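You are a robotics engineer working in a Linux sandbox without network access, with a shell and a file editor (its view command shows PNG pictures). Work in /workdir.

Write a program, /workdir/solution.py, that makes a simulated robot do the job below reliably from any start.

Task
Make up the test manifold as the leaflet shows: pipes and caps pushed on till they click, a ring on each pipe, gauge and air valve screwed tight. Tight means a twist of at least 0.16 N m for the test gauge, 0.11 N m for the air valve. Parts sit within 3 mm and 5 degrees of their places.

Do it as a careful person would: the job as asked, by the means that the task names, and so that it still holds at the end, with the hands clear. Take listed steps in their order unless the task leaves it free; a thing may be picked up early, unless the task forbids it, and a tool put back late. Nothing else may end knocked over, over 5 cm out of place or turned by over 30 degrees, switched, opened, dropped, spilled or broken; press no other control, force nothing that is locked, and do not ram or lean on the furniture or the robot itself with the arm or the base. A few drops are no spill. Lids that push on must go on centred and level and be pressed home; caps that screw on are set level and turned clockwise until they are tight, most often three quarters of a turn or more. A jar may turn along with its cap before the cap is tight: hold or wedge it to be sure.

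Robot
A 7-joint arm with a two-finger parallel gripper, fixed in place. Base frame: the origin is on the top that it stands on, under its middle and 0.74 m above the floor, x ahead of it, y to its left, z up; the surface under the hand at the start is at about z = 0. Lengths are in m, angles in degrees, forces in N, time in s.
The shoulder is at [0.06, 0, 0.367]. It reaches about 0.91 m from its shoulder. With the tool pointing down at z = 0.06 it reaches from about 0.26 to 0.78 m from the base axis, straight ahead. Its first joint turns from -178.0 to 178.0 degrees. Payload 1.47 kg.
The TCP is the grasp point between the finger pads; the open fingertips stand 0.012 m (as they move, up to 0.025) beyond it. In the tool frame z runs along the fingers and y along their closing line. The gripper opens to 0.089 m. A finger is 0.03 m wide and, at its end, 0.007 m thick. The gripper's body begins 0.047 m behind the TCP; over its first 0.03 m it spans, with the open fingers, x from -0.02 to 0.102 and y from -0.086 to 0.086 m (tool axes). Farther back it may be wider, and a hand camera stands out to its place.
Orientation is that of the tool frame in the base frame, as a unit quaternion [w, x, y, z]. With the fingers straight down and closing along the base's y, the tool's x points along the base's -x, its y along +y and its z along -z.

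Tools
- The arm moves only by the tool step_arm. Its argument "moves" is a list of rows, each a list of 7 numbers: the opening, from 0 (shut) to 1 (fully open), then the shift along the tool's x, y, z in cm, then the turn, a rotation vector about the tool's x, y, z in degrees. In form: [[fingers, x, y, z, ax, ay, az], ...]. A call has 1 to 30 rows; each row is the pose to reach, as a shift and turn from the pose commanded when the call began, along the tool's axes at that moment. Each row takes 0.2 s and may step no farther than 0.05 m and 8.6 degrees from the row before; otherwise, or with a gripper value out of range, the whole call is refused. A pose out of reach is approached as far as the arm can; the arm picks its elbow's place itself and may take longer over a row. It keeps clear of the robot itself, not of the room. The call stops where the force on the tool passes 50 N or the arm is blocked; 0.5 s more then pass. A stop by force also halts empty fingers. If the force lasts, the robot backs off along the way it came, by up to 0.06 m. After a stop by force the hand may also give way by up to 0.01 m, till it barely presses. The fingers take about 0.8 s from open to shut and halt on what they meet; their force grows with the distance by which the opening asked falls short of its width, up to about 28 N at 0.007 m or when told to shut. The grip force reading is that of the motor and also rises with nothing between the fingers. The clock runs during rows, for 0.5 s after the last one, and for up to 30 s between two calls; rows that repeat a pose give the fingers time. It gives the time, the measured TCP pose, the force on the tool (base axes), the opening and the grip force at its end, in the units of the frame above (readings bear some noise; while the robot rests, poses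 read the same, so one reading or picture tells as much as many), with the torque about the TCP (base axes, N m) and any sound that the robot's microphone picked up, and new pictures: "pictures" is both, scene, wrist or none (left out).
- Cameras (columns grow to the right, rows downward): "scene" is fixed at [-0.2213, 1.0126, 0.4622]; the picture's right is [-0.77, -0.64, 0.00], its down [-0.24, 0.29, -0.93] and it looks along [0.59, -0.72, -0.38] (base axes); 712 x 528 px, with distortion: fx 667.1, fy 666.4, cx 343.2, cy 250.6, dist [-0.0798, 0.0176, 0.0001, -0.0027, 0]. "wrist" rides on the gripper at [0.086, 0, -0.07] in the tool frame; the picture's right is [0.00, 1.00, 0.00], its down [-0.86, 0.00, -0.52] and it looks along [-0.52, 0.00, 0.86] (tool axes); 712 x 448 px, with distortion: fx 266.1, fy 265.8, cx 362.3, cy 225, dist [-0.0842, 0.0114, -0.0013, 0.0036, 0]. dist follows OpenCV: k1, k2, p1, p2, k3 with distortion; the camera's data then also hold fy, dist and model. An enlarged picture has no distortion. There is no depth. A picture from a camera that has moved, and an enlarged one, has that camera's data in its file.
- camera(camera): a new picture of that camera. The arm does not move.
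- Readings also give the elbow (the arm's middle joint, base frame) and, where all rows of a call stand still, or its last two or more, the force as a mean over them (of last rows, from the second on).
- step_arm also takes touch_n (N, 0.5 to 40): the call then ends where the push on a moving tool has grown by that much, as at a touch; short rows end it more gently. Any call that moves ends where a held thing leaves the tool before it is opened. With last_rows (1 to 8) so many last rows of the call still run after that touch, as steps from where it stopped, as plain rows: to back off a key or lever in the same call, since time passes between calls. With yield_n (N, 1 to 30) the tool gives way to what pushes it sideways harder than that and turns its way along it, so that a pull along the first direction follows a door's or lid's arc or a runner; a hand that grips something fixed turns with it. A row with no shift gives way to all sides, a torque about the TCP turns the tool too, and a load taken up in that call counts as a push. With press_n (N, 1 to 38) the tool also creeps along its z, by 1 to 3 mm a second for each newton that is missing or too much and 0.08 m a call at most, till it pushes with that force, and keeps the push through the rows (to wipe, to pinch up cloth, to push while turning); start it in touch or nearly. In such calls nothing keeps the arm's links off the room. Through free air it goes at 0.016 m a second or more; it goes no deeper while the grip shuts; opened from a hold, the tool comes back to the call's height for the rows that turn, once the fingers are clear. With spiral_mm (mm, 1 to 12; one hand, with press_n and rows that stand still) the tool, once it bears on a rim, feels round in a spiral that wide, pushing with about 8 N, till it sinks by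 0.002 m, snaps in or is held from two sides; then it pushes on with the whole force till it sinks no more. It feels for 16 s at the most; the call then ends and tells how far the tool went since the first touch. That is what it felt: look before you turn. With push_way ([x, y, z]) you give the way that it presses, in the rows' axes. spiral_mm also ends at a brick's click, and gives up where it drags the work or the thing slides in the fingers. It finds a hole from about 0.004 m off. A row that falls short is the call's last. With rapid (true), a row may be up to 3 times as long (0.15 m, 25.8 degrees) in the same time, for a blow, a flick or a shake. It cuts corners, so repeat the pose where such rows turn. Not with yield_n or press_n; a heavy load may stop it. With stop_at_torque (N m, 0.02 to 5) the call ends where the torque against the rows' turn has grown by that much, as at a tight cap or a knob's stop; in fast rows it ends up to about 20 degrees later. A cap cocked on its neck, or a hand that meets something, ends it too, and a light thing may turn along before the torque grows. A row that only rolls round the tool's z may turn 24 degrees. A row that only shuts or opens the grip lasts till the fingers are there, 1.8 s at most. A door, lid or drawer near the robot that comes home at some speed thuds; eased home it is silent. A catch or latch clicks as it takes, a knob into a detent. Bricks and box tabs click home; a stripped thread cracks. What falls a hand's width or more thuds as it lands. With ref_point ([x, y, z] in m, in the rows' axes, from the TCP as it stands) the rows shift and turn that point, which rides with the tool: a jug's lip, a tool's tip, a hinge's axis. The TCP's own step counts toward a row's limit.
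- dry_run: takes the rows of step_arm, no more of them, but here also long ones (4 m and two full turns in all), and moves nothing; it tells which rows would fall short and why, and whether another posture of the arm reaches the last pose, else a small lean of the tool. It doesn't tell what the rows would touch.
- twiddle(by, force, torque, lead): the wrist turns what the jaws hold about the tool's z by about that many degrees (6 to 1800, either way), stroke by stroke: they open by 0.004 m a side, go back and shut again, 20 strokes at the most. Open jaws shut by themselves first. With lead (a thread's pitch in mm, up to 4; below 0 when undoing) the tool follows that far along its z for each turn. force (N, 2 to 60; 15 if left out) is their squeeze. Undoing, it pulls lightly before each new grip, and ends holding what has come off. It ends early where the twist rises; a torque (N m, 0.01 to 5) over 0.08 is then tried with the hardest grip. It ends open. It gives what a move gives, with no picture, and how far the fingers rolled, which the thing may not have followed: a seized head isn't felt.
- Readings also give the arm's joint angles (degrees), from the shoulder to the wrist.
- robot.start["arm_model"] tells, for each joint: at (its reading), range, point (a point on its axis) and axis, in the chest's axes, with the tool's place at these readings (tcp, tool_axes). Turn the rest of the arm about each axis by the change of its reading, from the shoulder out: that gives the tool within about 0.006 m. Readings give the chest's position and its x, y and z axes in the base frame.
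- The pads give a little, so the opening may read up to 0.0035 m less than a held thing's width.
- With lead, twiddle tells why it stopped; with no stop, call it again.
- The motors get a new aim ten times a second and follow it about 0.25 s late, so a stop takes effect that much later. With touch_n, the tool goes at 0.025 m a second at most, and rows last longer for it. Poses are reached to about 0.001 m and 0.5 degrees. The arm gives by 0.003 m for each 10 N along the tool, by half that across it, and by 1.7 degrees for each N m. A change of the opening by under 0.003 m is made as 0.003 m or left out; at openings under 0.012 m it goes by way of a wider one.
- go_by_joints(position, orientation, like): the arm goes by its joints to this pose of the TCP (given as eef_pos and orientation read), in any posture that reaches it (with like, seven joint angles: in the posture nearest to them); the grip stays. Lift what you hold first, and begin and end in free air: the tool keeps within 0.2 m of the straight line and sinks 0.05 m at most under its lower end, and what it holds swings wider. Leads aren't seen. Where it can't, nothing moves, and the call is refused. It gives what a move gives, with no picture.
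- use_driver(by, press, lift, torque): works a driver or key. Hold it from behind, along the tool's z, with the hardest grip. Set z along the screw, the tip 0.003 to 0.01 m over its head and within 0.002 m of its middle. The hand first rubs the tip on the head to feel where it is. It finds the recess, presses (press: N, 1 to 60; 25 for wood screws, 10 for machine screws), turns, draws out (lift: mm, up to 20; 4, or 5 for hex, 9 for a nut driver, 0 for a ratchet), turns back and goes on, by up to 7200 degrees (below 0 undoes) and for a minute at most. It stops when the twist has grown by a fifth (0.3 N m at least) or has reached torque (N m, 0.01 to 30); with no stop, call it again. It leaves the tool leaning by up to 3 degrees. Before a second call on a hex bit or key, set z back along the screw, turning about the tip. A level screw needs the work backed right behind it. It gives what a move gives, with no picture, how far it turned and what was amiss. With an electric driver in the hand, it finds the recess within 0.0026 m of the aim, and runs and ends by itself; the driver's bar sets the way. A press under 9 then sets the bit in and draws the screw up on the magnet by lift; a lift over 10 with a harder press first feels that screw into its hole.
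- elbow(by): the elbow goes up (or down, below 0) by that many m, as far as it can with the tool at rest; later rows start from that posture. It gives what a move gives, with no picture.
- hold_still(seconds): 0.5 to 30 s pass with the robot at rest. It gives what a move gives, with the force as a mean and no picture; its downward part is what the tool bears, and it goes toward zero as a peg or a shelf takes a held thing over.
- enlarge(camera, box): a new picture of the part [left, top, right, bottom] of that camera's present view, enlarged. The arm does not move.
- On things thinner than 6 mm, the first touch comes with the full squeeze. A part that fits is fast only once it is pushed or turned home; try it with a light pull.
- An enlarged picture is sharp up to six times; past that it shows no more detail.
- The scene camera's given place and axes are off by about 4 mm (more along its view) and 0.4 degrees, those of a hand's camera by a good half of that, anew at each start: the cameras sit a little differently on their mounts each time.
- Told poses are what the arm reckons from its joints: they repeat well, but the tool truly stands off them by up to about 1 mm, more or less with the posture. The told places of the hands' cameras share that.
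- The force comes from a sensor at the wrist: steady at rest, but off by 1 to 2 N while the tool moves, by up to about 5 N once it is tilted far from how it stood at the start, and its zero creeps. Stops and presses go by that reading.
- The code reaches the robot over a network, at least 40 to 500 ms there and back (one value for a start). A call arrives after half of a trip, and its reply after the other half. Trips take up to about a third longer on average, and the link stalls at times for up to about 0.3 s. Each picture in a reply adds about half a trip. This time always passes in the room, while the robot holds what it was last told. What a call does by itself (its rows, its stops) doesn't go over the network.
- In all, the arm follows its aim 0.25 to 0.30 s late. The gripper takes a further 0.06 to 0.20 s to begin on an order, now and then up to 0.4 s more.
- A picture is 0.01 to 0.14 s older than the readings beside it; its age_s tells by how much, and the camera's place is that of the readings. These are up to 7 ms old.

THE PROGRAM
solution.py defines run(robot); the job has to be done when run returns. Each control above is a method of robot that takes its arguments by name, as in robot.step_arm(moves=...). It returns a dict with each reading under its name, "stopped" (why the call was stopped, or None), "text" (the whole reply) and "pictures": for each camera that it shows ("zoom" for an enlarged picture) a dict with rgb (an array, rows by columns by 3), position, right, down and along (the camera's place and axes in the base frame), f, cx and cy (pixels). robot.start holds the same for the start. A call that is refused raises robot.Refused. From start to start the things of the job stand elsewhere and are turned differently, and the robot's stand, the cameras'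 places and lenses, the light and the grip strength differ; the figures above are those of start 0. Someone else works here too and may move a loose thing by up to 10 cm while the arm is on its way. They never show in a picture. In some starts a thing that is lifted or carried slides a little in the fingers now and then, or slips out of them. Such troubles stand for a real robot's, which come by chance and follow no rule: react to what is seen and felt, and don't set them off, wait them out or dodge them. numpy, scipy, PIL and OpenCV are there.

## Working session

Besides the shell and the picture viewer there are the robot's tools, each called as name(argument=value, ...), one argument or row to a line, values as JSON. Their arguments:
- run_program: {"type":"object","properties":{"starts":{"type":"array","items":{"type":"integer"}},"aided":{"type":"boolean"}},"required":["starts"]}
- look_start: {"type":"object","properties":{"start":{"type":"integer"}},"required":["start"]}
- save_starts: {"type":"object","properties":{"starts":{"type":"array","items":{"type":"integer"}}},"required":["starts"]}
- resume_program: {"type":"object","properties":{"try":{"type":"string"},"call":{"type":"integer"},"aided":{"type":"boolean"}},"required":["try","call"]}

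Start 0 reads:
time: 0.0
eef_pos: [0.4997, 0.0748, 0.3157]
orientation: [0.0, 0.0, 1.0, 0.0]
contact_force: [0.0, 0.0, 0.0]
wrist_torque: [0.0, 0.0, 0.0]
grip_width: 0.0888
grasp_force: 0.0
joint angles: [104.6, -46.1, -77.0, 119.6, -45.8, 78.3, -135.3]
elbow: [0.1611, -0.1831, 0.579]
chest position: [-0.0001, 0.0001, 0.3671]
chest axes: [[1.0, 0.0004, 0.0], [-0.0004, 1.0, 0.0], [0.0, 0.0, 1.0]]
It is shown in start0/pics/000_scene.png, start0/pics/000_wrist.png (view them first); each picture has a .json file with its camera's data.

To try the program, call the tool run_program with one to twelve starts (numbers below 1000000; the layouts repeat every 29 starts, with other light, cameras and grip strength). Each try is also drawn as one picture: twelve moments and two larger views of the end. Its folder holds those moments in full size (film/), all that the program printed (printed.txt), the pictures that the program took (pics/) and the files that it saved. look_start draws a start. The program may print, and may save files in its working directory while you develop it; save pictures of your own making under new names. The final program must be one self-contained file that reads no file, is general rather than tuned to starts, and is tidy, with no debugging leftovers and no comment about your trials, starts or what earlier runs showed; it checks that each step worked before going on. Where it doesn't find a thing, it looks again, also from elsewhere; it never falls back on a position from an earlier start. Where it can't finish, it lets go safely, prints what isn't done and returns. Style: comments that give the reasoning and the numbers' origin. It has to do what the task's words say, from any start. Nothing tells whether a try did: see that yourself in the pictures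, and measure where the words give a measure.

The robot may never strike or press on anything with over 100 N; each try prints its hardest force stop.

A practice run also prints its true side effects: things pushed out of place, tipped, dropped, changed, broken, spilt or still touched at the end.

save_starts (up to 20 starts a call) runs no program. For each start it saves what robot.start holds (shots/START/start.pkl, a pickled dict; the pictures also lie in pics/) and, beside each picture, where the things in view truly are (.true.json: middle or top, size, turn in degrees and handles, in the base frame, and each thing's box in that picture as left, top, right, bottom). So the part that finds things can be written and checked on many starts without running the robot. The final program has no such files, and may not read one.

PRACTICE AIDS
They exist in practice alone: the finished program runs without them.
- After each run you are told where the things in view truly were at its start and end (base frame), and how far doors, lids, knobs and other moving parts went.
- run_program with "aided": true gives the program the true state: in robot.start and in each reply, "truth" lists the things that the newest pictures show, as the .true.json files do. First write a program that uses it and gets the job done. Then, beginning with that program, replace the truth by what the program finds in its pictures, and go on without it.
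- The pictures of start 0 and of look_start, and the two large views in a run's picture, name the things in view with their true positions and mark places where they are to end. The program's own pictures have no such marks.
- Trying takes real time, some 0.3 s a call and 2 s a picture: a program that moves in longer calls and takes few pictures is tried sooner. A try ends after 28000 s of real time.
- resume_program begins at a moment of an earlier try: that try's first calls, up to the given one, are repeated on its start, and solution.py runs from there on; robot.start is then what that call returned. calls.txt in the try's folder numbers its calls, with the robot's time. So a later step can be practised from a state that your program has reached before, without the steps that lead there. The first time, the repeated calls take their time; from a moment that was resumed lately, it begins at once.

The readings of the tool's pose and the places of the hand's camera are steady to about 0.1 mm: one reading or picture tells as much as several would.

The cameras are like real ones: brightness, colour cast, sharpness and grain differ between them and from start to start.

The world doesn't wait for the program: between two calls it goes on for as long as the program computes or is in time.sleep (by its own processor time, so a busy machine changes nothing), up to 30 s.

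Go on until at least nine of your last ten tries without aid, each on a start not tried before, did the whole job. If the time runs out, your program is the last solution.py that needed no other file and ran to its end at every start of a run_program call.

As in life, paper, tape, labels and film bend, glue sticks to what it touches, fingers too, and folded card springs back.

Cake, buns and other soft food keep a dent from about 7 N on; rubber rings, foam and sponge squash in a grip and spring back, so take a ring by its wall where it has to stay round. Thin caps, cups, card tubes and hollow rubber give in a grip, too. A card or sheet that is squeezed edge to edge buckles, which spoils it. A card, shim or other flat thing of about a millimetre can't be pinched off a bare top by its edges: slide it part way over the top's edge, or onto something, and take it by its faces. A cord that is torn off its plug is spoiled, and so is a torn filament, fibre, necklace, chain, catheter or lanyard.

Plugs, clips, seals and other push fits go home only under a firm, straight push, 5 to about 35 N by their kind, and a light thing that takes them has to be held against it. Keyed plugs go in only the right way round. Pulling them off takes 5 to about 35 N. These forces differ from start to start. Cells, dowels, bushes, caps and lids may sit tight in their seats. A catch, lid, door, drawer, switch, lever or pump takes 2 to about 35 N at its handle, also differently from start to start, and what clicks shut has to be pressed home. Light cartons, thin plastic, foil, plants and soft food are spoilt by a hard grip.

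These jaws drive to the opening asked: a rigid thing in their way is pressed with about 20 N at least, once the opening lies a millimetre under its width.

```bash
cd /workdir; ls -laR . | head -50; cat start0/pics/*.json; nproc; free -g; python3 -c "import cv2, scipy, numpy; print(cv2.__version__, scipy.__version__, numpy.__version__)"
```

```text
.:
total 16
drwxr-xr-x  4 agent agent 4096 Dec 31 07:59 .
drwxr-xr-x 22 root  root  4096 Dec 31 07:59 ..
drwxr-xr-x  2 agent agent 4096 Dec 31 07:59 pics
drwxr-xr-x  3 agent agent 4096 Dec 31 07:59 start0

./pics:
total 8
drwxr-xr-x 2 agent agent 4096 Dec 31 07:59 .
drwxr-xr-x 4 agent agent 4096 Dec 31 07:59 ..

./start0:
total 12
drwxr-xr-x 3 agent agent 4096 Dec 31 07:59 .
drwxr-xr-x 4 agent agent 4096 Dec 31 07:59 ..
drwxr-xr-x 2 agent agent 4096 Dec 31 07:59 pics

./start0/pics:
total 920
drwxr-xr-x 2 agent agent   4096 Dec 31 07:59 .
drwxr-xr-x 3 agent agent   4096 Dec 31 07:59 ..
-rw-r--r-- 1 agent agent    279 Jan  1  1970 000_scene.json
-rw-r--r-- 1 agent agent 537293 Jan  1  1970 000_scene.png
-rw-r--r-- 1 agent agent    273 Jan  1  1970 000_wrist.json
-rw-r--r-- 1 agent agent 383546 Jan  1  1970 000_wrist.png
{"position": [-0.2213, 1.0126, 0.4622], "right": [-0.7723, -0.6353, 0.0], "down": [-0.2399, 0.2917, -0.9259], "along": [0.5883, -0.7151, -0.3777], "f": 667.1, "cx": 343.2, "cy": 250.6, "fy": 666.4, "dist": [-0.0798, 0.0176, 0.0001, -0.0027, 0], "model": "radial", "age_s": 0.085}{"position": [0.414, 0.0749, 0.3856], "right": [-0.0024, 1.0, -0.001], "down": [0.8552, 0.0026, 0.5182], "along": [0.5182, 0.0004, -0.8552], "f": 266.1, "cx": 362.3, "cy": 225.0, "fy": 265.8, "dist": [-0.0842, 0.0114, -0.0013, 0.0036, 0], "model": "radial", "age_s": 0.043}2
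               total        used        free      shared  buff/cache   available
Mem:               3           0           3           0           0           3
Swap:              0           0           0
4.12.0 1.16.1 2.3.5
```

View /workdir/start0/pics/000_scene.png

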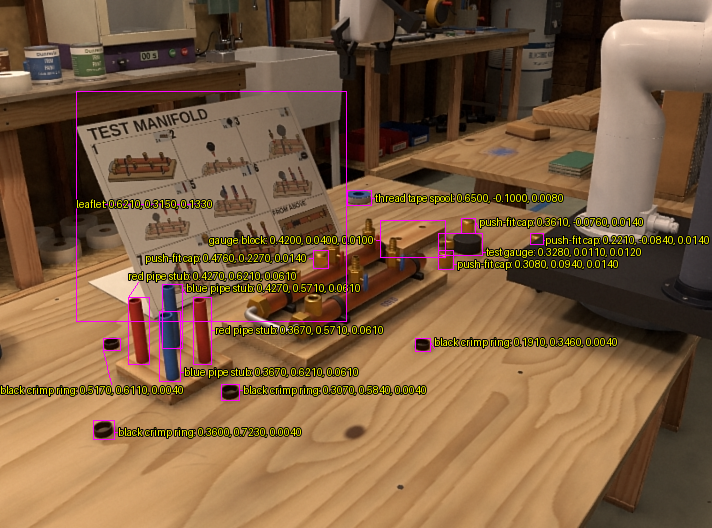

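View /workdir/start0/pics/000_wrist.png

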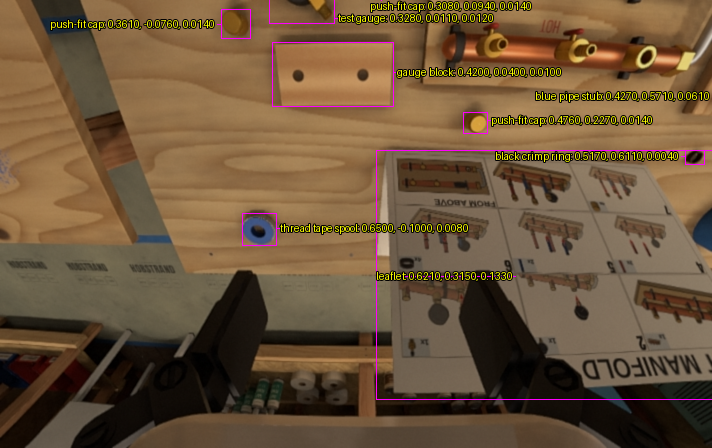

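save_starts(
  starts=[0,1,2,3,4,5,6,7,8,9,10,11,12,13,14,15,16,17,18,19],
)

```text
shots/0: start.pkl, pics/000_scene.true.json, pics/000_wrist.true.json
shots/1: start.pkl, pics/000_scene.true.json, pics/000_wrist.true.json
shots/2: start.pkl, pics/000_scene.true.json, pics/000_wrist.true.json
shots/3: start.pkl, pics/000_scene.true.json, pics/000_wrist.true.json
shots/4: start.pkl, pics/000_scene.true.json, pics/000_wrist.true.json
shots/5: start.pkl, pics/000_scene.true.json, pics/000_wrist.true.json
shots/6: start.pkl, pics/000_scene.true.json, pics/000_wrist.true.json
shots/7: start.pkl, pics/000_scene.true.json, pics/000_wrist.true.json
shots/8: start.pkl, pics/000_scene.true.json, pics/000_wrist.true.json
shots/9: start.pkl, pics/000_scene.true.json, pics/000_wrist.true.json
shots/10: start.pkl, pics/000_scene.true.json, pics/000_wrist.true.json
shots/11: start.pkl, pics/000_scene.true.json, pics/000_wrist.true.json
shots/12: start.pkl, pics/000_scene.true.json, pics/000_wrist.true.json
shots/13: start.pkl, pics/000_scene.true.json, pics/000_wrist.true.json
shots/14: start.pkl, pics/000_scene.true.json, pics/000_wrist.true.json
shots/15: start.pkl, pics/000_scene.true.json, pics/000_wrist.true.json
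shots/16: start.pkl, pics/000_scene.true.json, pics/000_wrist.true.json
shots/17: start.pkl, pics/000_scene.true.json, pics/000_wrist.true.json
shots/18: start.pkl, pics/000_scene.true.json, pics/000_wrist.true.json
shots/19: start.pkl, pics/000_scene.true.json, pics/000_wrist.true.json
```

```bash
cd /workdir; ls -la shots/0 shots/0/pics; cat shots/0/pics/000_scene.true.json; echo; python3 -c "
import pickle
d=pickle.load(open('shots/0/start.pkl','rb'))
for k,v in d.items():
    if k=='pictures':
        for c,p in v.items(): print(c,{a:(b if a!='rgb' else b.shape) for a,b in p.items()})
    else: print(k,v)
"
```

```text
shots/0:
total 2052
drwxr-xr-x  3 agent agent    4096 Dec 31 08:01 .
drwxr-xr-x 22 agent agent    4096 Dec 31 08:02 ..
drwxr-xr-x  2 agent agent    4096 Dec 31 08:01 pics
-rw-r--r--  1 agent agent 2087679 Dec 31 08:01 start.pkl

shots/0/pics:
total 916
drwxr-xr-x 2 agent agent   4096 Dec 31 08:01 .
drwxr-xr-x 3 agent agent   4096 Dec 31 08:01 ..
-rw-r--r-- 1 agent agent    279 Jan  1  1970 000_scene.json
-rw-r--r-- 1 agent agent 526327 Jan  1  1970 000_scene.png
-rw-r--r-- 1 agent agent   2798 Jan  1  1970 000_scene.true.json
-rw-r--r-- 1 agent agent    273 Jan  1  1970 000_wrist.json
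-rw-r--r-- 1 agent agent 382749 Jan  1  1970 000_wrist.png
-rw-r--r-- 1 agent agent   2592 Jan  1  1970 000_wrist.true.json
{"time_s": 0.0, "things": [{"name": "black crimp ring", "centre": [0.517, 0.611, 0.004], "size": [0.021, 0.021, 0.008], "yaw": -76.0, "tilt": 0, "foot_top_z": [0.0, 0.009], "box": [103, 338, 120, 350]}, {"name": "black crimp ring", "centre": [0.191, 0.346, 0.004], "size": [0.021, 0.021, 0.008], "yaw": -85.0, "tilt": 0, "foot_top_z": [0.0, 0.009], "box": [415, 338, 430, 351]}, {"name": "black crimp ring", "centre": [0.36, 0.723, 0.004], "size": [0.021, 0.021, 0.008], "yaw": 36.0, "tilt": 0, "foot_top_z": [0.0, 0.009], "box": [93, 420, 114, 439]}, {"name": "black crimp ring", "centre": [0.307, 0.584, 0.004], "size": [0.021, 0.021, 0.008], "yaw": -130.0, "tilt": 0, "foot_top_z": [0.0, 0.009], "box": [221, 384, 239, 400]}, {"name": "blue pipe stub", "centre": [0.367, 0.621, 0.061], "size": [0.016, 0.016, 0.085], "yaw": -89.0, "tilt": 0, "foot_top_z": [0.018, 0.103], "box": [159, 311, 180, 381]}, {"name": "blue pipe stub", "centre": [0.427, 0.571, 0.061], "size": [0.016, 0.016, 0.085], "yaw": -89.0, "tilt": 0, "foot_top_z": [0.018, 0.103], "box": [162, 284, 182, 348]}, {"name": "red pipe stub", "centre": [0.367, 0.571, 0.061], "size": [0.016, 0.016, 0.085], "yaw": -89.0, "tilt": 0, "foot_top_z": [0.018, 0.103], "box": [193, 297, 211, 364]}, {"name": "red pipe stub", "centre": [0.427, 0.621, 0.061], "size": [0.016, 0.016, 0.085], "yaw": -89.0, "tilt": 0, "foot_top_z": [0.018, 0.103], "box": [128, 297, 149, 364]}, {"name": "push-fit cap", "centre": [0.476, 0.227, 0.014], "size": [0.025, 0.025, 0.027], "yaw": -172.0, "tilt": 0, "foot_top_z": [0.0, 0.027], "box": [313, 250, 328, 268]}, {"name": "push-fit cap", "centre": [0.308, 0.094, 0.014], "size": [0.025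, 0.025, 0.027], "yaw": 158.0, "tilt": 0, "foot_top_z": [0.0, 0.027], "box": [438, 250, 453, 269]}, {"name": "push-fit cap", "centre": [0.361, -0.076, 0.014], "size": [0.025, 0.025, 0.027], "yaw": 72.0, "tilt": 0, "foot_top_z": [0.0, 0.027], "box": [461, 218, 475, 233]}, {"name": "push-fit cap", "centre": [0.221, -0.084, 0.014], "size": [0.025, 0.025, 0.027], "yaw": -161.0, "tilt": 0, "foot_top_z": [0.0, 0.027], "box": [530, 233, 543, 244]}, {"name": "test gauge", "centre": [0.328, 0.011, 0.012], "size": [0.052, 0.024, 0.078], "yaw": -50.0, "tilt": 90, "foot_top_z": [0.0, 0.024], "box": [438, 233, 482, 255]}, {"name": "gauge block", "centre": [0.42, 0.04, 0.01], "size": [0.14, 0.07, 0.019], "yaw": -90.0, "tilt": 0, "foot_top_z": [0.0, 0.019], "box": [380, 220, 445, 257]}, {"name": "leaflet", "centre": [0.621, 0.315, 0.133], "size": [0.42, 0.193, 0.265], "yaw": -92.0, "tilt": 0, "foot_top_z": [0.0, 0.265], "box": [76, 91, 346, 321]}, {"name": "thread tape spool", "centre": [0.65, -0.1, 0.008], "size": [0.054, 0.054, 0.016], "yaw": -90.0, "tilt": 0, "foot_top_z": [0.0, 0.016], "box": [347, 190, 371, 205]}]}
stopped None
text time: 0.0
eef_pos: [0.4997, 0.0748, 0.3157]
orientation: [0.0, 0.0, 1.0, 0.0]
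contact_force: [0.0, 0.0, 0.0]
wrist_torque: [0.0, 0.0, 0.0]
grip_width: 0.0888
grasp_force: 0.0
joint angles: [104.6, -46.1, -77.0, 119.6, -45.8, 78.3, -135.3]
elbow: [0.1611, -0.1831, 0.579]
chest position: [-0.0001, 0.0001, 0.3671]
chest axes: [[1.0, 0.0004, 0.0], [-0.0004, 1.0, 0.0], [0.0, 0.0, 1.0]]
time 0.0
eef_pos [0.4997, 0.0748, 0.3157]
orientation [0.0, 0.0, 1.0, 0.0]
contact_force [0.0, 0.0, 0.0]
wrist_torque [0.0, 0.0, 0.0]
grip_width 0.0888
grasp_force 0.0
joint angles [104.6, -46.1, -77.0, 119.6, -45.8, 78.3, -135.3]
elbow [0.1611, -0.1831, 0.579]
chest position [-0.0001, 0.0001, 0.3671]
chest axes [[1.0, 0.0004, 0.0], [-0.0004, 1.0, 0.0], [0.0, 0.0, 1.0]]
scene {'position': array([-0.2213,  1.0126,  0.4622]), 'right': array([-0.7723, -0.6353,  0.    ]), 'down': array([-0.2399,  0.2917, -0.9259]), 'along': array([ 0.5883, -0.7151, -0.3777]), 'f': 667.1, 'cx': 343.2, 'cy': 250.6, 'fy': 666.4, 'dist': array([-0.0798,  0.0176,  0.0001, -0.0027,  0.    ]), 'model': 'radial', 'age_s': 0.085, 'rgb': (528, 712, 3)}
wrist {'position': array([0.414 , 0.0749, 0.3856]), 'right': array([-0.0024,  1.    , -0.001 ]), 'down': array([0.8552, 0.0026, 0.5182]), 'along': array([ 5.182e-01,  4.000e-04, -8.552e-01]), 'f': 266.1, 'cx': 362.3, 'cy': 225.0, 'fy': 265.8, 'dist': array([-0.0842,  0.0114, -0.0013,  0.0036,  0.    ]), 'model': 'radial', 'age_s': 0.043, 'rgb': (448, 712, 3)}
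arm_model {'at': [104.63, -46.1, -77.03, 119.61, -45.78, 78.32, -135.28], 'range': [[-175.0, 175.0], [-116.0, 118.0], [-175.0, 175.0], [-3.0, 181.0], [-175.0, 175.0], [-95.0, 178.0], [-175.0, 175.0]], 'point': [[0.06, 0.0, 0.0], [0.06, 0.0, 0.0], [0.1133, -0.2043, 0.2032], [0.1607, -0.1834, 0.2117], [0.4459, 0.0209, 0.1954], [0.4459, 0.0209, 0.1954], [0.4999, 0.0744, 0.0984]], 'axis': [[0.0, 0.0, 1.0], [-0.9676, -0.2525, 0.0], [0.1819, -0.6972, 0.6935], [-0.3878, 0.5972, 0.7021], [0.6957, 0.6893, -0.2021], [-0.7038, 0.7104, 0.0003], [0.0, 0.0005, -1.0]], 'slides': [False, False, False, False, False, False, False], 'tcp': [0.4999, 0.0745, -0.0514], 'tool_axes': [[-1.0, -0.0003, 0.0], [-0.0003, 1.0, 0.0005], [0.0, 0.0005, -1.0]]}
```

save_starts(
  starts=[20,21,22,23,24,25,26,27,28],
)

```text
shots/20: start.pkl, pics/000_scene.true.json, pics/000_wrist.true.json
shots/21: start.pkl, pics/000_scene.true.json, pics/000_wrist.true.json
shots/22: start.pkl, pics/000_scene.true.json, pics/000_wrist.true.json
shots/23: start.pkl, pics/000_scene.true.json, pics/000_wrist.true.json
shots/24: start.pkl, pics/000_scene.true.json, pics/000_wrist.true.json
shots/25: start.pkl, pics/000_scene.true.json, pics/000_wrist.true.json
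shots/26: start.pkl, pics/000_scene.true.json, pics/000_wrist.true.json
shots/27: start.pkl, pics/000_scene.true.json, pics/000_wrist.true.json
shots/28: start.pkl, pics/000_scene.true.json, pics/000_wrist.true.json
```

```bash
cd /workdir; mkdir -p tmp; cat > mont.py <<'E'
import sys
from PIL import Image, ImageDraw
def mont(files,out,cols=3,scale=1.0,labels=None):
    ims=[Image.open(f).convert('RGB') if isinstance(f,str) else Image.fromarray(f) for f in files]
    ims=[i.resize((int(i.width*scale),int(i.height*scale)),Image.LANCZOS) for i in ims]
    w=max(i.width for i in ims);h=max(i.height for i in ims)
    rows=(len(ims)+cols-1)//cols
    M=Image.new('RGB',(w*cols,h*rows))
    for k,i in enumerate(ims):
        M.paste(i,((k%cols)*w,(k//cols)*h))
        ImageDraw.Draw(M).text(((k%cols)*w+3,(k//cols)*h+3),str(labels[k]) if labels else (files[k][-28:] if isinstance(files[k],str) else str(k)),fill=(0,255,0))
    M.save(out)
if __name__=='__main__':
    mont(sys.argv[4:],sys.argv[1],int(sys.argv[2]),float(sys.argv[3]))
E
python3 mont.py tmp/a.png 3 0.9 shots/{1,2,3,4,5,6,7,8,9}/pics/000_scene.png
python3 mont.py tmp/b.png 3 0.9 shots/{1,2,3,4,5,6,7,8,9}/pics/000_wrist.png
python3 - <<'E'
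import json,pickle
for s in range(29):
    T={}
    for c in('scene','wrist'):
        for t in json.load(open(f'shots/{s}/pics/000_{c}.true.json'))['things']:
            T[(t['name'],tuple(t['centre']))]=t
    d=pickle.load(open(f'shots/{s}/start.pkl','rb'))
    print('==',s,d['eef_pos'],d['pictures']['scene']['position'],len(T))
    if s<4:
      for k,t in sorted(T.items()):
        print('  ',{a:b for a,b in t.items() if a!='box'})
E
```

```text
== 0 [0.4997, 0.0748, 0.3157] [-0.2213  1.0126  0.4622] 16
   {'name': 'black crimp ring', 'centre': [0.191, 0.346, 0.004], 'size': [0.021, 0.021, 0.008], 'yaw': -85.0, 'tilt': 0, 'foot_top_z': [0.0, 0.009]}
   {'name': 'black crimp ring', 'centre': [0.307, 0.584, 0.004], 'size': [0.021, 0.021, 0.008], 'yaw': -130.0, 'tilt': 0, 'foot_top_z': [0.0, 0.009]}
   {'name': 'black crimp ring', 'centre': [0.36, 0.723, 0.004], 'size': [0.021, 0.021, 0.008], 'yaw': 36.0, 'tilt': 0, 'foot_top_z': [0.0, 0.009]}
   {'name': 'black crimp ring', 'centre': [0.517, 0.611, 0.004], 'size': [0.021, 0.021, 0.008], 'yaw': -76.0, 'tilt': 0, 'foot_top_z': [0.0, 0.009]}
   {'name': 'blue pipe stub', 'centre': [0.367, 0.621, 0.061], 'size': [0.016, 0.016, 0.085], 'yaw': -89.0, 'tilt': 0, 'foot_top_z': [0.018, 0.103]}
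   {'name': 'blue pipe stub', 'centre': [0.427, 0.571, 0.061], 'size': [0.016, 0.016, 0.085], 'yaw': -89.0, 'tilt': 0, 'foot_top_z': [0.018, 0.103]}
   {'name': 'gauge block', 'centre': [0.42, 0.04, 0.01], 'size': [0.14, 0.07, 0.019], 'yaw': -90.0, 'tilt': 0, 'foot_top_z': [0.0, 0.019]}
   {'name': 'leaflet', 'centre': [0.621, 0.315, 0.133], 'size': [0.42, 0.193, 0.265], 'yaw': -92.0, 'tilt': 0, 'foot_top_z': [0.0, 0.265]}
   {'name': 'push-fit cap', 'centre': [0.221, -0.084, 0.014], 'size': [0.025, 0.025, 0.027], 'yaw': -161.0, 'tilt': 0, 'foot_top_z': [0.0, 0.027]}
   {'name': 'push-fit cap', 'centre': [0.308, 0.094, 0.014], 'size': [0.025, 0.025, 0.027], 'yaw': 158.0, 'tilt': 0, 'foot_top_z': [0.0, 0.027]}
   {'name': 'push-fit cap', 'centre': [0.361, -0.076, 0.014], 'size': [0.025, 0.025, 0.027], 'yaw': 72.0, 'tilt': 0, 'foot_top_z': [0.0, 0.027]}
   {'name': 'push-fit cap', 'centre': [0.476, 0.227, 0.014], 'size': [0.025, 0.025, 0.027], 'yaw': -172.0, 'tilt': 0, 'foot_top_z': [0.0, 0.027]}
   {'name': 'red pipe stub', 'centre': [0.367, 0.571, 0.061], 'size': [0.016, 0.016, 0.085], 'yaw': -89.0, 'tilt': 0, 'foot_top_z': [0.018, 0.103]}
   {'name': 'red pipe stub', 'centre': [0.427, 0.621, 0.061], 'size': [0.016, 0.016, 0.085], 'yaw': -89.0, 'tilt': 0, 'foot_top_z': [0.018, 0.103]}
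   {'name': 'test gauge', 'centre': [0.328, 0.011, 0.012], 'size': [0.052, 0.024, 0.078], 'yaw': -50.0, 'tilt': 90, 'foot_top_z': [0.0, 0.024]}
   {'name': 'thread tape spool', 'centre': [0.65, -0.1, 0.008], 'size': [0.054, 0.054, 0.016], 'yaw': -90.0, 'tilt': 0, 'foot_top_z': [0.0, 0.016]}
== 1 [0.3824, -0.2283, 0.3587] [1.1232 0.1895 0.3548] 16
   {'name': 'air valve', 'centre': [0.215, -0.155, 0.009], 'size': [0.021, 0.018, 0.049], 'yaw': -144.0, 'tilt': 90, 'foot_top_z': [0.0, 0.018]}
   {'name': 'black crimp ring', 'centre': [0.452, -0.463, 0.004], 'size': [0.021, 0.021, 0.008], 'yaw': 140.0, 'tilt': 0, 'foot_top_z': [0.0, 0.009]}
   {'name': 'black crimp ring', 'centre': [0.455, -0.168, 0.004], 'size': [0.021, 0.021, 0.008], 'yaw': -137.0, 'tilt': 0, 'foot_top_z': [0.0, 0.009]}
   {'name': 'black crimp ring', 'centre': [0.64, -0.538, 0.004], 'size': [0.021, 0.021, 0.008], 'yaw': -57.0, 'tilt': 0, 'foot_top_z': [0.0, 0.009]}
   {'name': 'black crimp ring', 'centre': [0.645, -0.404, 0.004], 'size': [0.021, 0.021, 0.008], 'yaw': -18.0, 'tilt': 0, 'foot_top_z': [0.0, 0.009]}
   {'name': 'blue pipe stub', 'centre': [0.595, -0.321, 0.061], 'size': [0.016, 0.016, 0.085], 'yaw': 173.0, 'tilt': 0, 'foot_top_z': [0.018, 0.103]}
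   {'name': 'blue pipe stub', 'centre': [0.652, -0.267, 0.061], 'size': [0.016, 0.016, 0.085], 'yaw': 173.0, 'tilt': 0, 'foot_top_z': [0.018, 0.103]}
   {'name': 'manifold board', 'centre': [0.37, -0.35, 0.041], 'size': [0.34, 0.16, 0.082], 'yaw': 180.0, 'tilt': 0, 'foot_top_z': [0.0, 0.082]}
   {'name': 'peg block', 'centre': [0.623, -0.294, 0.017], 'size': [0.1, 0.11, 0.034], 'yaw': 173.0, 'tilt': 0, 'foot_top_z': [0.0, 0.034]}
   {'name': 'push-fit cap', 'centre': [-0.028, -0.216, 0.014], 'size': [0.025, 0.025, 0.027], 'yaw': -82.0, 'tilt': 0, 'foot_top_z': [0.0, 0.027]}
   {'name': 'push-fit cap', 'centre': [0.01, -0.621, 0.014], 'size': [0.025, 0.025, 0.027], 'yaw': -22.0, 'tilt': 0, 'foot_top_z': [0.0, 0.027]}
   {'name': 'push-fit cap', 'centre': [0.14, -0.303, 0.014], 'size': [0.025, 0.025, 0.027], 'yaw': 26.0, 'tilt': 0, 'foot_top_z': [0.0, 0.027]}
   {'name': 'push-fit cap', 'centre': [0.401, -0.179, 0.014], 'size': [0.025, 0.025, 0.027], 'yaw': 135.0, 'tilt': 0, 'foot_top_z': [0.0, 0.027]}
   {'name': 'red pipe stub', 'centre': [0.602, -0.261, 0.061], 'size': [0.016, 0.016, 0.085], 'yaw': 173.0, 'tilt': 0, 'foot_top_z': [0.018, 0.103]}
   {'name': 'red pipe stub', 'centre': [0.645, -0.327, 0.061], 'size': [0.016, 0.016, 0.085], 'yaw': 173.0, 'tilt': 0, 'foot_top_z': [0.018, 0.103]}
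   {'name': 'test gauge', 'centre': [0.348, -0.478, 0.012], 'size': [0.052, 0.024, 0.078], 'yaw': -140.0, 'tilt': 90, 'foot_top_z': [0.0, 0.024]}
== 2 [0.4767, 0.1287, 0.292] [-0.0408  1.0506  0.3889] 16
   {'name': 'air valve', 'centre': [0.197, -0.152, 0.009], 'size': [0.021, 0.018, 0.049], 'yaw': 61.0, 'tilt': 90, 'foot_top_z': [0.0, 0.018]}
   {'name': 'black crimp ring', 'centre': [0.072, 0.498, 0.004], 'size': [0.021, 0.021, 0.008], 'yaw': -57.0, 'tilt': 0, 'foot_top_z': [0.0, 0.009]}
   {'name': 'black crimp ring', 'centre': [0.085, 0.454, 0.004], 'size': [0.021, 0.021, 0.008], 'yaw': -150.0, 'tilt': 0, 'foot_top_z': [0.0, 0.009]}
   {'name': 'black crimp ring', 'centre': [0.108, 0.321, 0.004], 'size': [0.021, 0.021, 0.008], 'yaw': 137.0, 'tilt': 0, 'foot_top_z': [0.0, 0.009]}
   {'name': 'black crimp ring', 'centre': [0.136, 0.516, 0.004], 'size': [0.021, 0.021, 0.008], 'yaw': -80.0, 'tilt': 0, 'foot_top_z': [0.0, 0.009]}
   {'name': 'blue pipe stub', 'centre': [0.289, 0.55, 0.061], 'size': [0.016, 0.016, 0.085], 'yaw': -103.0, 'tilt': 0, 'foot_top_z': [0.018, 0.103]}
   {'name': 'blue pipe stub', 'centre': [0.335, 0.487, 0.061], 'size': [0.016, 0.016, 0.085], 'yaw': -103.0, 'tilt': 0, 'foot_top_z': [0.018, 0.103]}
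   {'name': 'gauge block', 'centre': [0.32, -0.01, 0.01], 'size': [0.14, 0.07, 0.019], 'yaw': -90.0, 'tilt': 0, 'foot_top_z': [0.0, 0.019]}
   {'name': 'leaflet', 'centre': [0.527, 0.268, 0.133], 'size': [0.42, 0.193, 0.265], 'yaw': -87.0, 'tilt': 0, 'foot_top_z': [0.0, 0.265]}
   {'name': 'push-fit cap', 'centre': [0.132, 0.262, 0.014], 'size': [0.025, 0.025, 0.027], 'yaw': -40.0, 'tilt': 0, 'foot_top_z': [0.0, 0.027]}
   {'name': 'push-fit cap', 'centre': [0.386, 0.266, 0.014], 'size': [0.025, 0.025, 0.027], 'yaw': 31.0, 'tilt': 0, 'foot_top_z': [0.0, 0.027]}
   {'name': 'push-fit cap', 'centre': [0.388, 0.151, 0.014], 'size': [0.025, 0.025, 0.027], 'yaw': 68.0, 'tilt': 0, 'foot_top_z': [0.0, 0.027]}
   {'name': 'push-fit cap', 'centre': [0.393, -0.031, 0.014], 'size': [0.025, 0.025, 0.027], 'yaw': -89.0, 'tilt': 0, 'foot_top_z': [0.0, 0.027]}
   {'name': 'red pipe stub', 'centre': [0.277, 0.501, 0.061], 'size': [0.016, 0.016, 0.085], 'yaw': -103.0, 'tilt': 0, 'foot_top_z': [0.018, 0.103]}
   {'name': 'red pipe stub', 'centre': [0.347, 0.536, 0.061], 'size': [0.016, 0.016, 0.085], 'yaw': -103.0, 'tilt': 0, 'foot_top_z': [0.018, 0.103]}
   {'name': 'test gauge', 'centre': [0.361, -0.178, 0.012], 'size': [0.052, 0.024, 0.078], 'yaw': 168.0, 'tilt': 90, 'foot_top_z': [0.0, 0.024]}
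== 3 [0.343, 0.2678, 0.2605] [0.7803 0.8817 0.3196] 16
   {'name': 'air valve', 'centre': [0.408, -0.172, 0.009], 'size': [0.021, 0.018, 0.049], 'yaw': -39.0, 'tilt': 90, 'foot_top_z': [0.0, 0.018]}
   {'name': 'black crimp ring', 'centre': [0.467, 0.247, 0.004], 'size': [0.021, 0.021, 0.008], 'yaw': -1.0, 'tilt': 0, 'foot_top_z': [0.0, 0.009]}
   {'name': 'black crimp ring', 'centre': [0.5, -0.128, 0.004], 'size': [0.021, 0.021, 0.008], 'yaw': -31.0, 'tilt': 0, 'foot_top_z': [0.0, 0.009]}
   {'name': 'black crimp ring', 'centre': [0.593, 0.379, 0.004], 'size': [0.021, 0.021, 0.008], 'yaw': -62.0, 'tilt': 0, 'foot_top_z': [0.0, 0.009]}
   {'name': 'black crimp ring', 'centre': [0.682, 0.337, 0.004], 'size': [0.021, 0.021, 0.008], 'yaw': 109.0, 'tilt': 0, 'foot_top_z': [0.0, 0.009]}
   {'name': 'blue pipe stub', 'centre': [0.606, 0.246, 0.061], 'size': [0.016, 0.016, 0.085], 'yaw': -129.0, 'tilt': 0, 'foot_top_z': [0.018, 0.103]}
   {'name': 'blue pipe stub', 'centre': [0.622, 0.169, 0.061], 'size': [0.016, 0.016, 0.085], 'yaw': -129.0, 'tilt': 0, 'foot_top_z': [0.018, 0.103]}
   {'name': 'manifold board', 'centre': [0.438, 0.014, 0.041], 'size': [0.34, 0.16, 0.082], 'yaw': -135.0, 'tilt': 0, 'foot_top_z': [0.0, 0.082]}
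   {'name': 'peg block', 'centre': [0.614, 0.208, 0.017], 'size': [0.1, 0.11, 0.034], 'yaw': -129.0, 'tilt': 0, 'foot_top_z': [0.0, 0.034]}
   {'name': 'push-fit cap', 'centre': [0.16, -0.201, 0.014], 'size': [0.025, 0.025, 0.027], 'yaw': -134.0, 'tilt': 0, 'foot_top_z': [0.0, 0.027]}
   {'name': 'push-fit cap', 'centre': [0.216, -0.13, 0.014], 'size': [0.025, 0.025, 0.027], 'yaw': 47.0, 'tilt': 0, 'foot_top_z': [0.0, 0.027]}
   {'name': 'push-fit cap', 'centre': [0.25, 0.051, 0.014], 'size': [0.025, 0.025, 0.027], 'yaw': -2.0, 'tilt': 0, 'foot_top_z': [0.0, 0.027]}
   {'name': 'push-fit cap', 'centre': [0.35, 0.094, 0.014], 'size': [0.025, 0.025, 0.027], 'yaw': -2.0, 'tilt': 0, 'foot_top_z': [0.0, 0.027]}
   {'name': 'red pipe stub', 'centre': [0.575, 0.207, 0.061], 'size': [0.016, 0.016, 0.085], 'yaw': -129.0, 'tilt': 0, 'foot_top_z': [0.018, 0.103]}
   {'name': 'red pipe stub', 'centre': [0.653, 0.208, 0.061], 'size': [0.016, 0.016, 0.085], 'yaw': -129.0, 'tilt': 0, 'foot_top_z': [0.018, 0.103]}
   {'name': 'test gauge', 'centre': [0.256, -0.176, 0.012], 'size': [0.052, 0.024, 0.078], 'yaw': 134.0, 'tilt': 90, 'foot_top_z': [0.0, 0.024]}
== 4 [0.2001, -0.4092, 0.3157] [-0.1597 -1.0021  0.5419] 16
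== 5 [0.4569, 0.0747, 0.3408] [0.3532 1.0177 0.4724] 16
== 6 [0.4428, 0.135, 0.326] [0.9992 1.0484 0.5208] 16
== 7 [0.0343, 0.4377, 0.3586] [-0.3199  1.0351  0.4769] 15
== 8 [0.4626, -0.0231, 0.2613] [0.7037 0.887  0.3419] 16
== 9 [0.4276, 0.0842, 0.3435] [ 0.0632 -1.0694  0.479 ] 16
== 10 [0.4344, 0.2132, 0.3319] [ 0.0845 -0.4664  0.5131] 16
== 11 [0.3736, 0.1405, 0.3091] [0.6068 0.8138 0.4289] 16
== 12 [0.4363, 0.1053, 0.3426] [ 1.1781 -0.358   0.4649] 15
== 13 [0.4448, 0.1285, 0.3116] [-0.2178  1.0958  0.4756] 16
== 14 [0.4395, -0.1889, 0.3226] [0.6717 0.7957 0.3934] 16
== 15 [0.3341, 0.1286, 0.2519] [-0.0801  0.9179  0.3252] 16
== 16 [0.2805, 0.3099, 0.2692] [-0.1465  0.9051  0.3434] 16
== 17 [0.4591, -0.0598, 0.3451] [ 0.6071 -1.0003  0.3455] 16
== 18 [0.4425, 0.1308, 0.2774] [-0.3145  0.9469  0.3698] 16
== 19 [0.3842, 0.1513, 0.3488] [ 0.4938 -1.0109  0.4062] 16
== 20 [0.2928, 0.2521, 0.2911] [-0.1635  1.0772  0.4739] 16
== 21 [0.1024, 0.4099, 0.3217] [0.0565 1.1972 0.3163] 15
== 22 [0.1962, 0.4704, 0.2989] [0.0928 1.2332 0.4011] 16
== 23 [0.4623, 0.024, 0.2876] [ 0.1198 -0.7601  0.341 ] 16
== 24 [0.2897, -0.2772, 0.2644] [ 0.4647 -1.4495  0.516 ] 15
== 25 [0.1179, 0.4048, 0.3068] [-0.2081  1.0396  0.5244] 16
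== 26 [0.3467, -0.2985, 0.2812] [-0.3064  0.451   0.454 ] 15
== 27 [-0.0064, 0.4314, 0.2611] [-0.164   1.0583  0.5081] 14
== 28 [0.419, 0.1982, 0.3333] [-0.1556  1.0422  0.3627] 16
```

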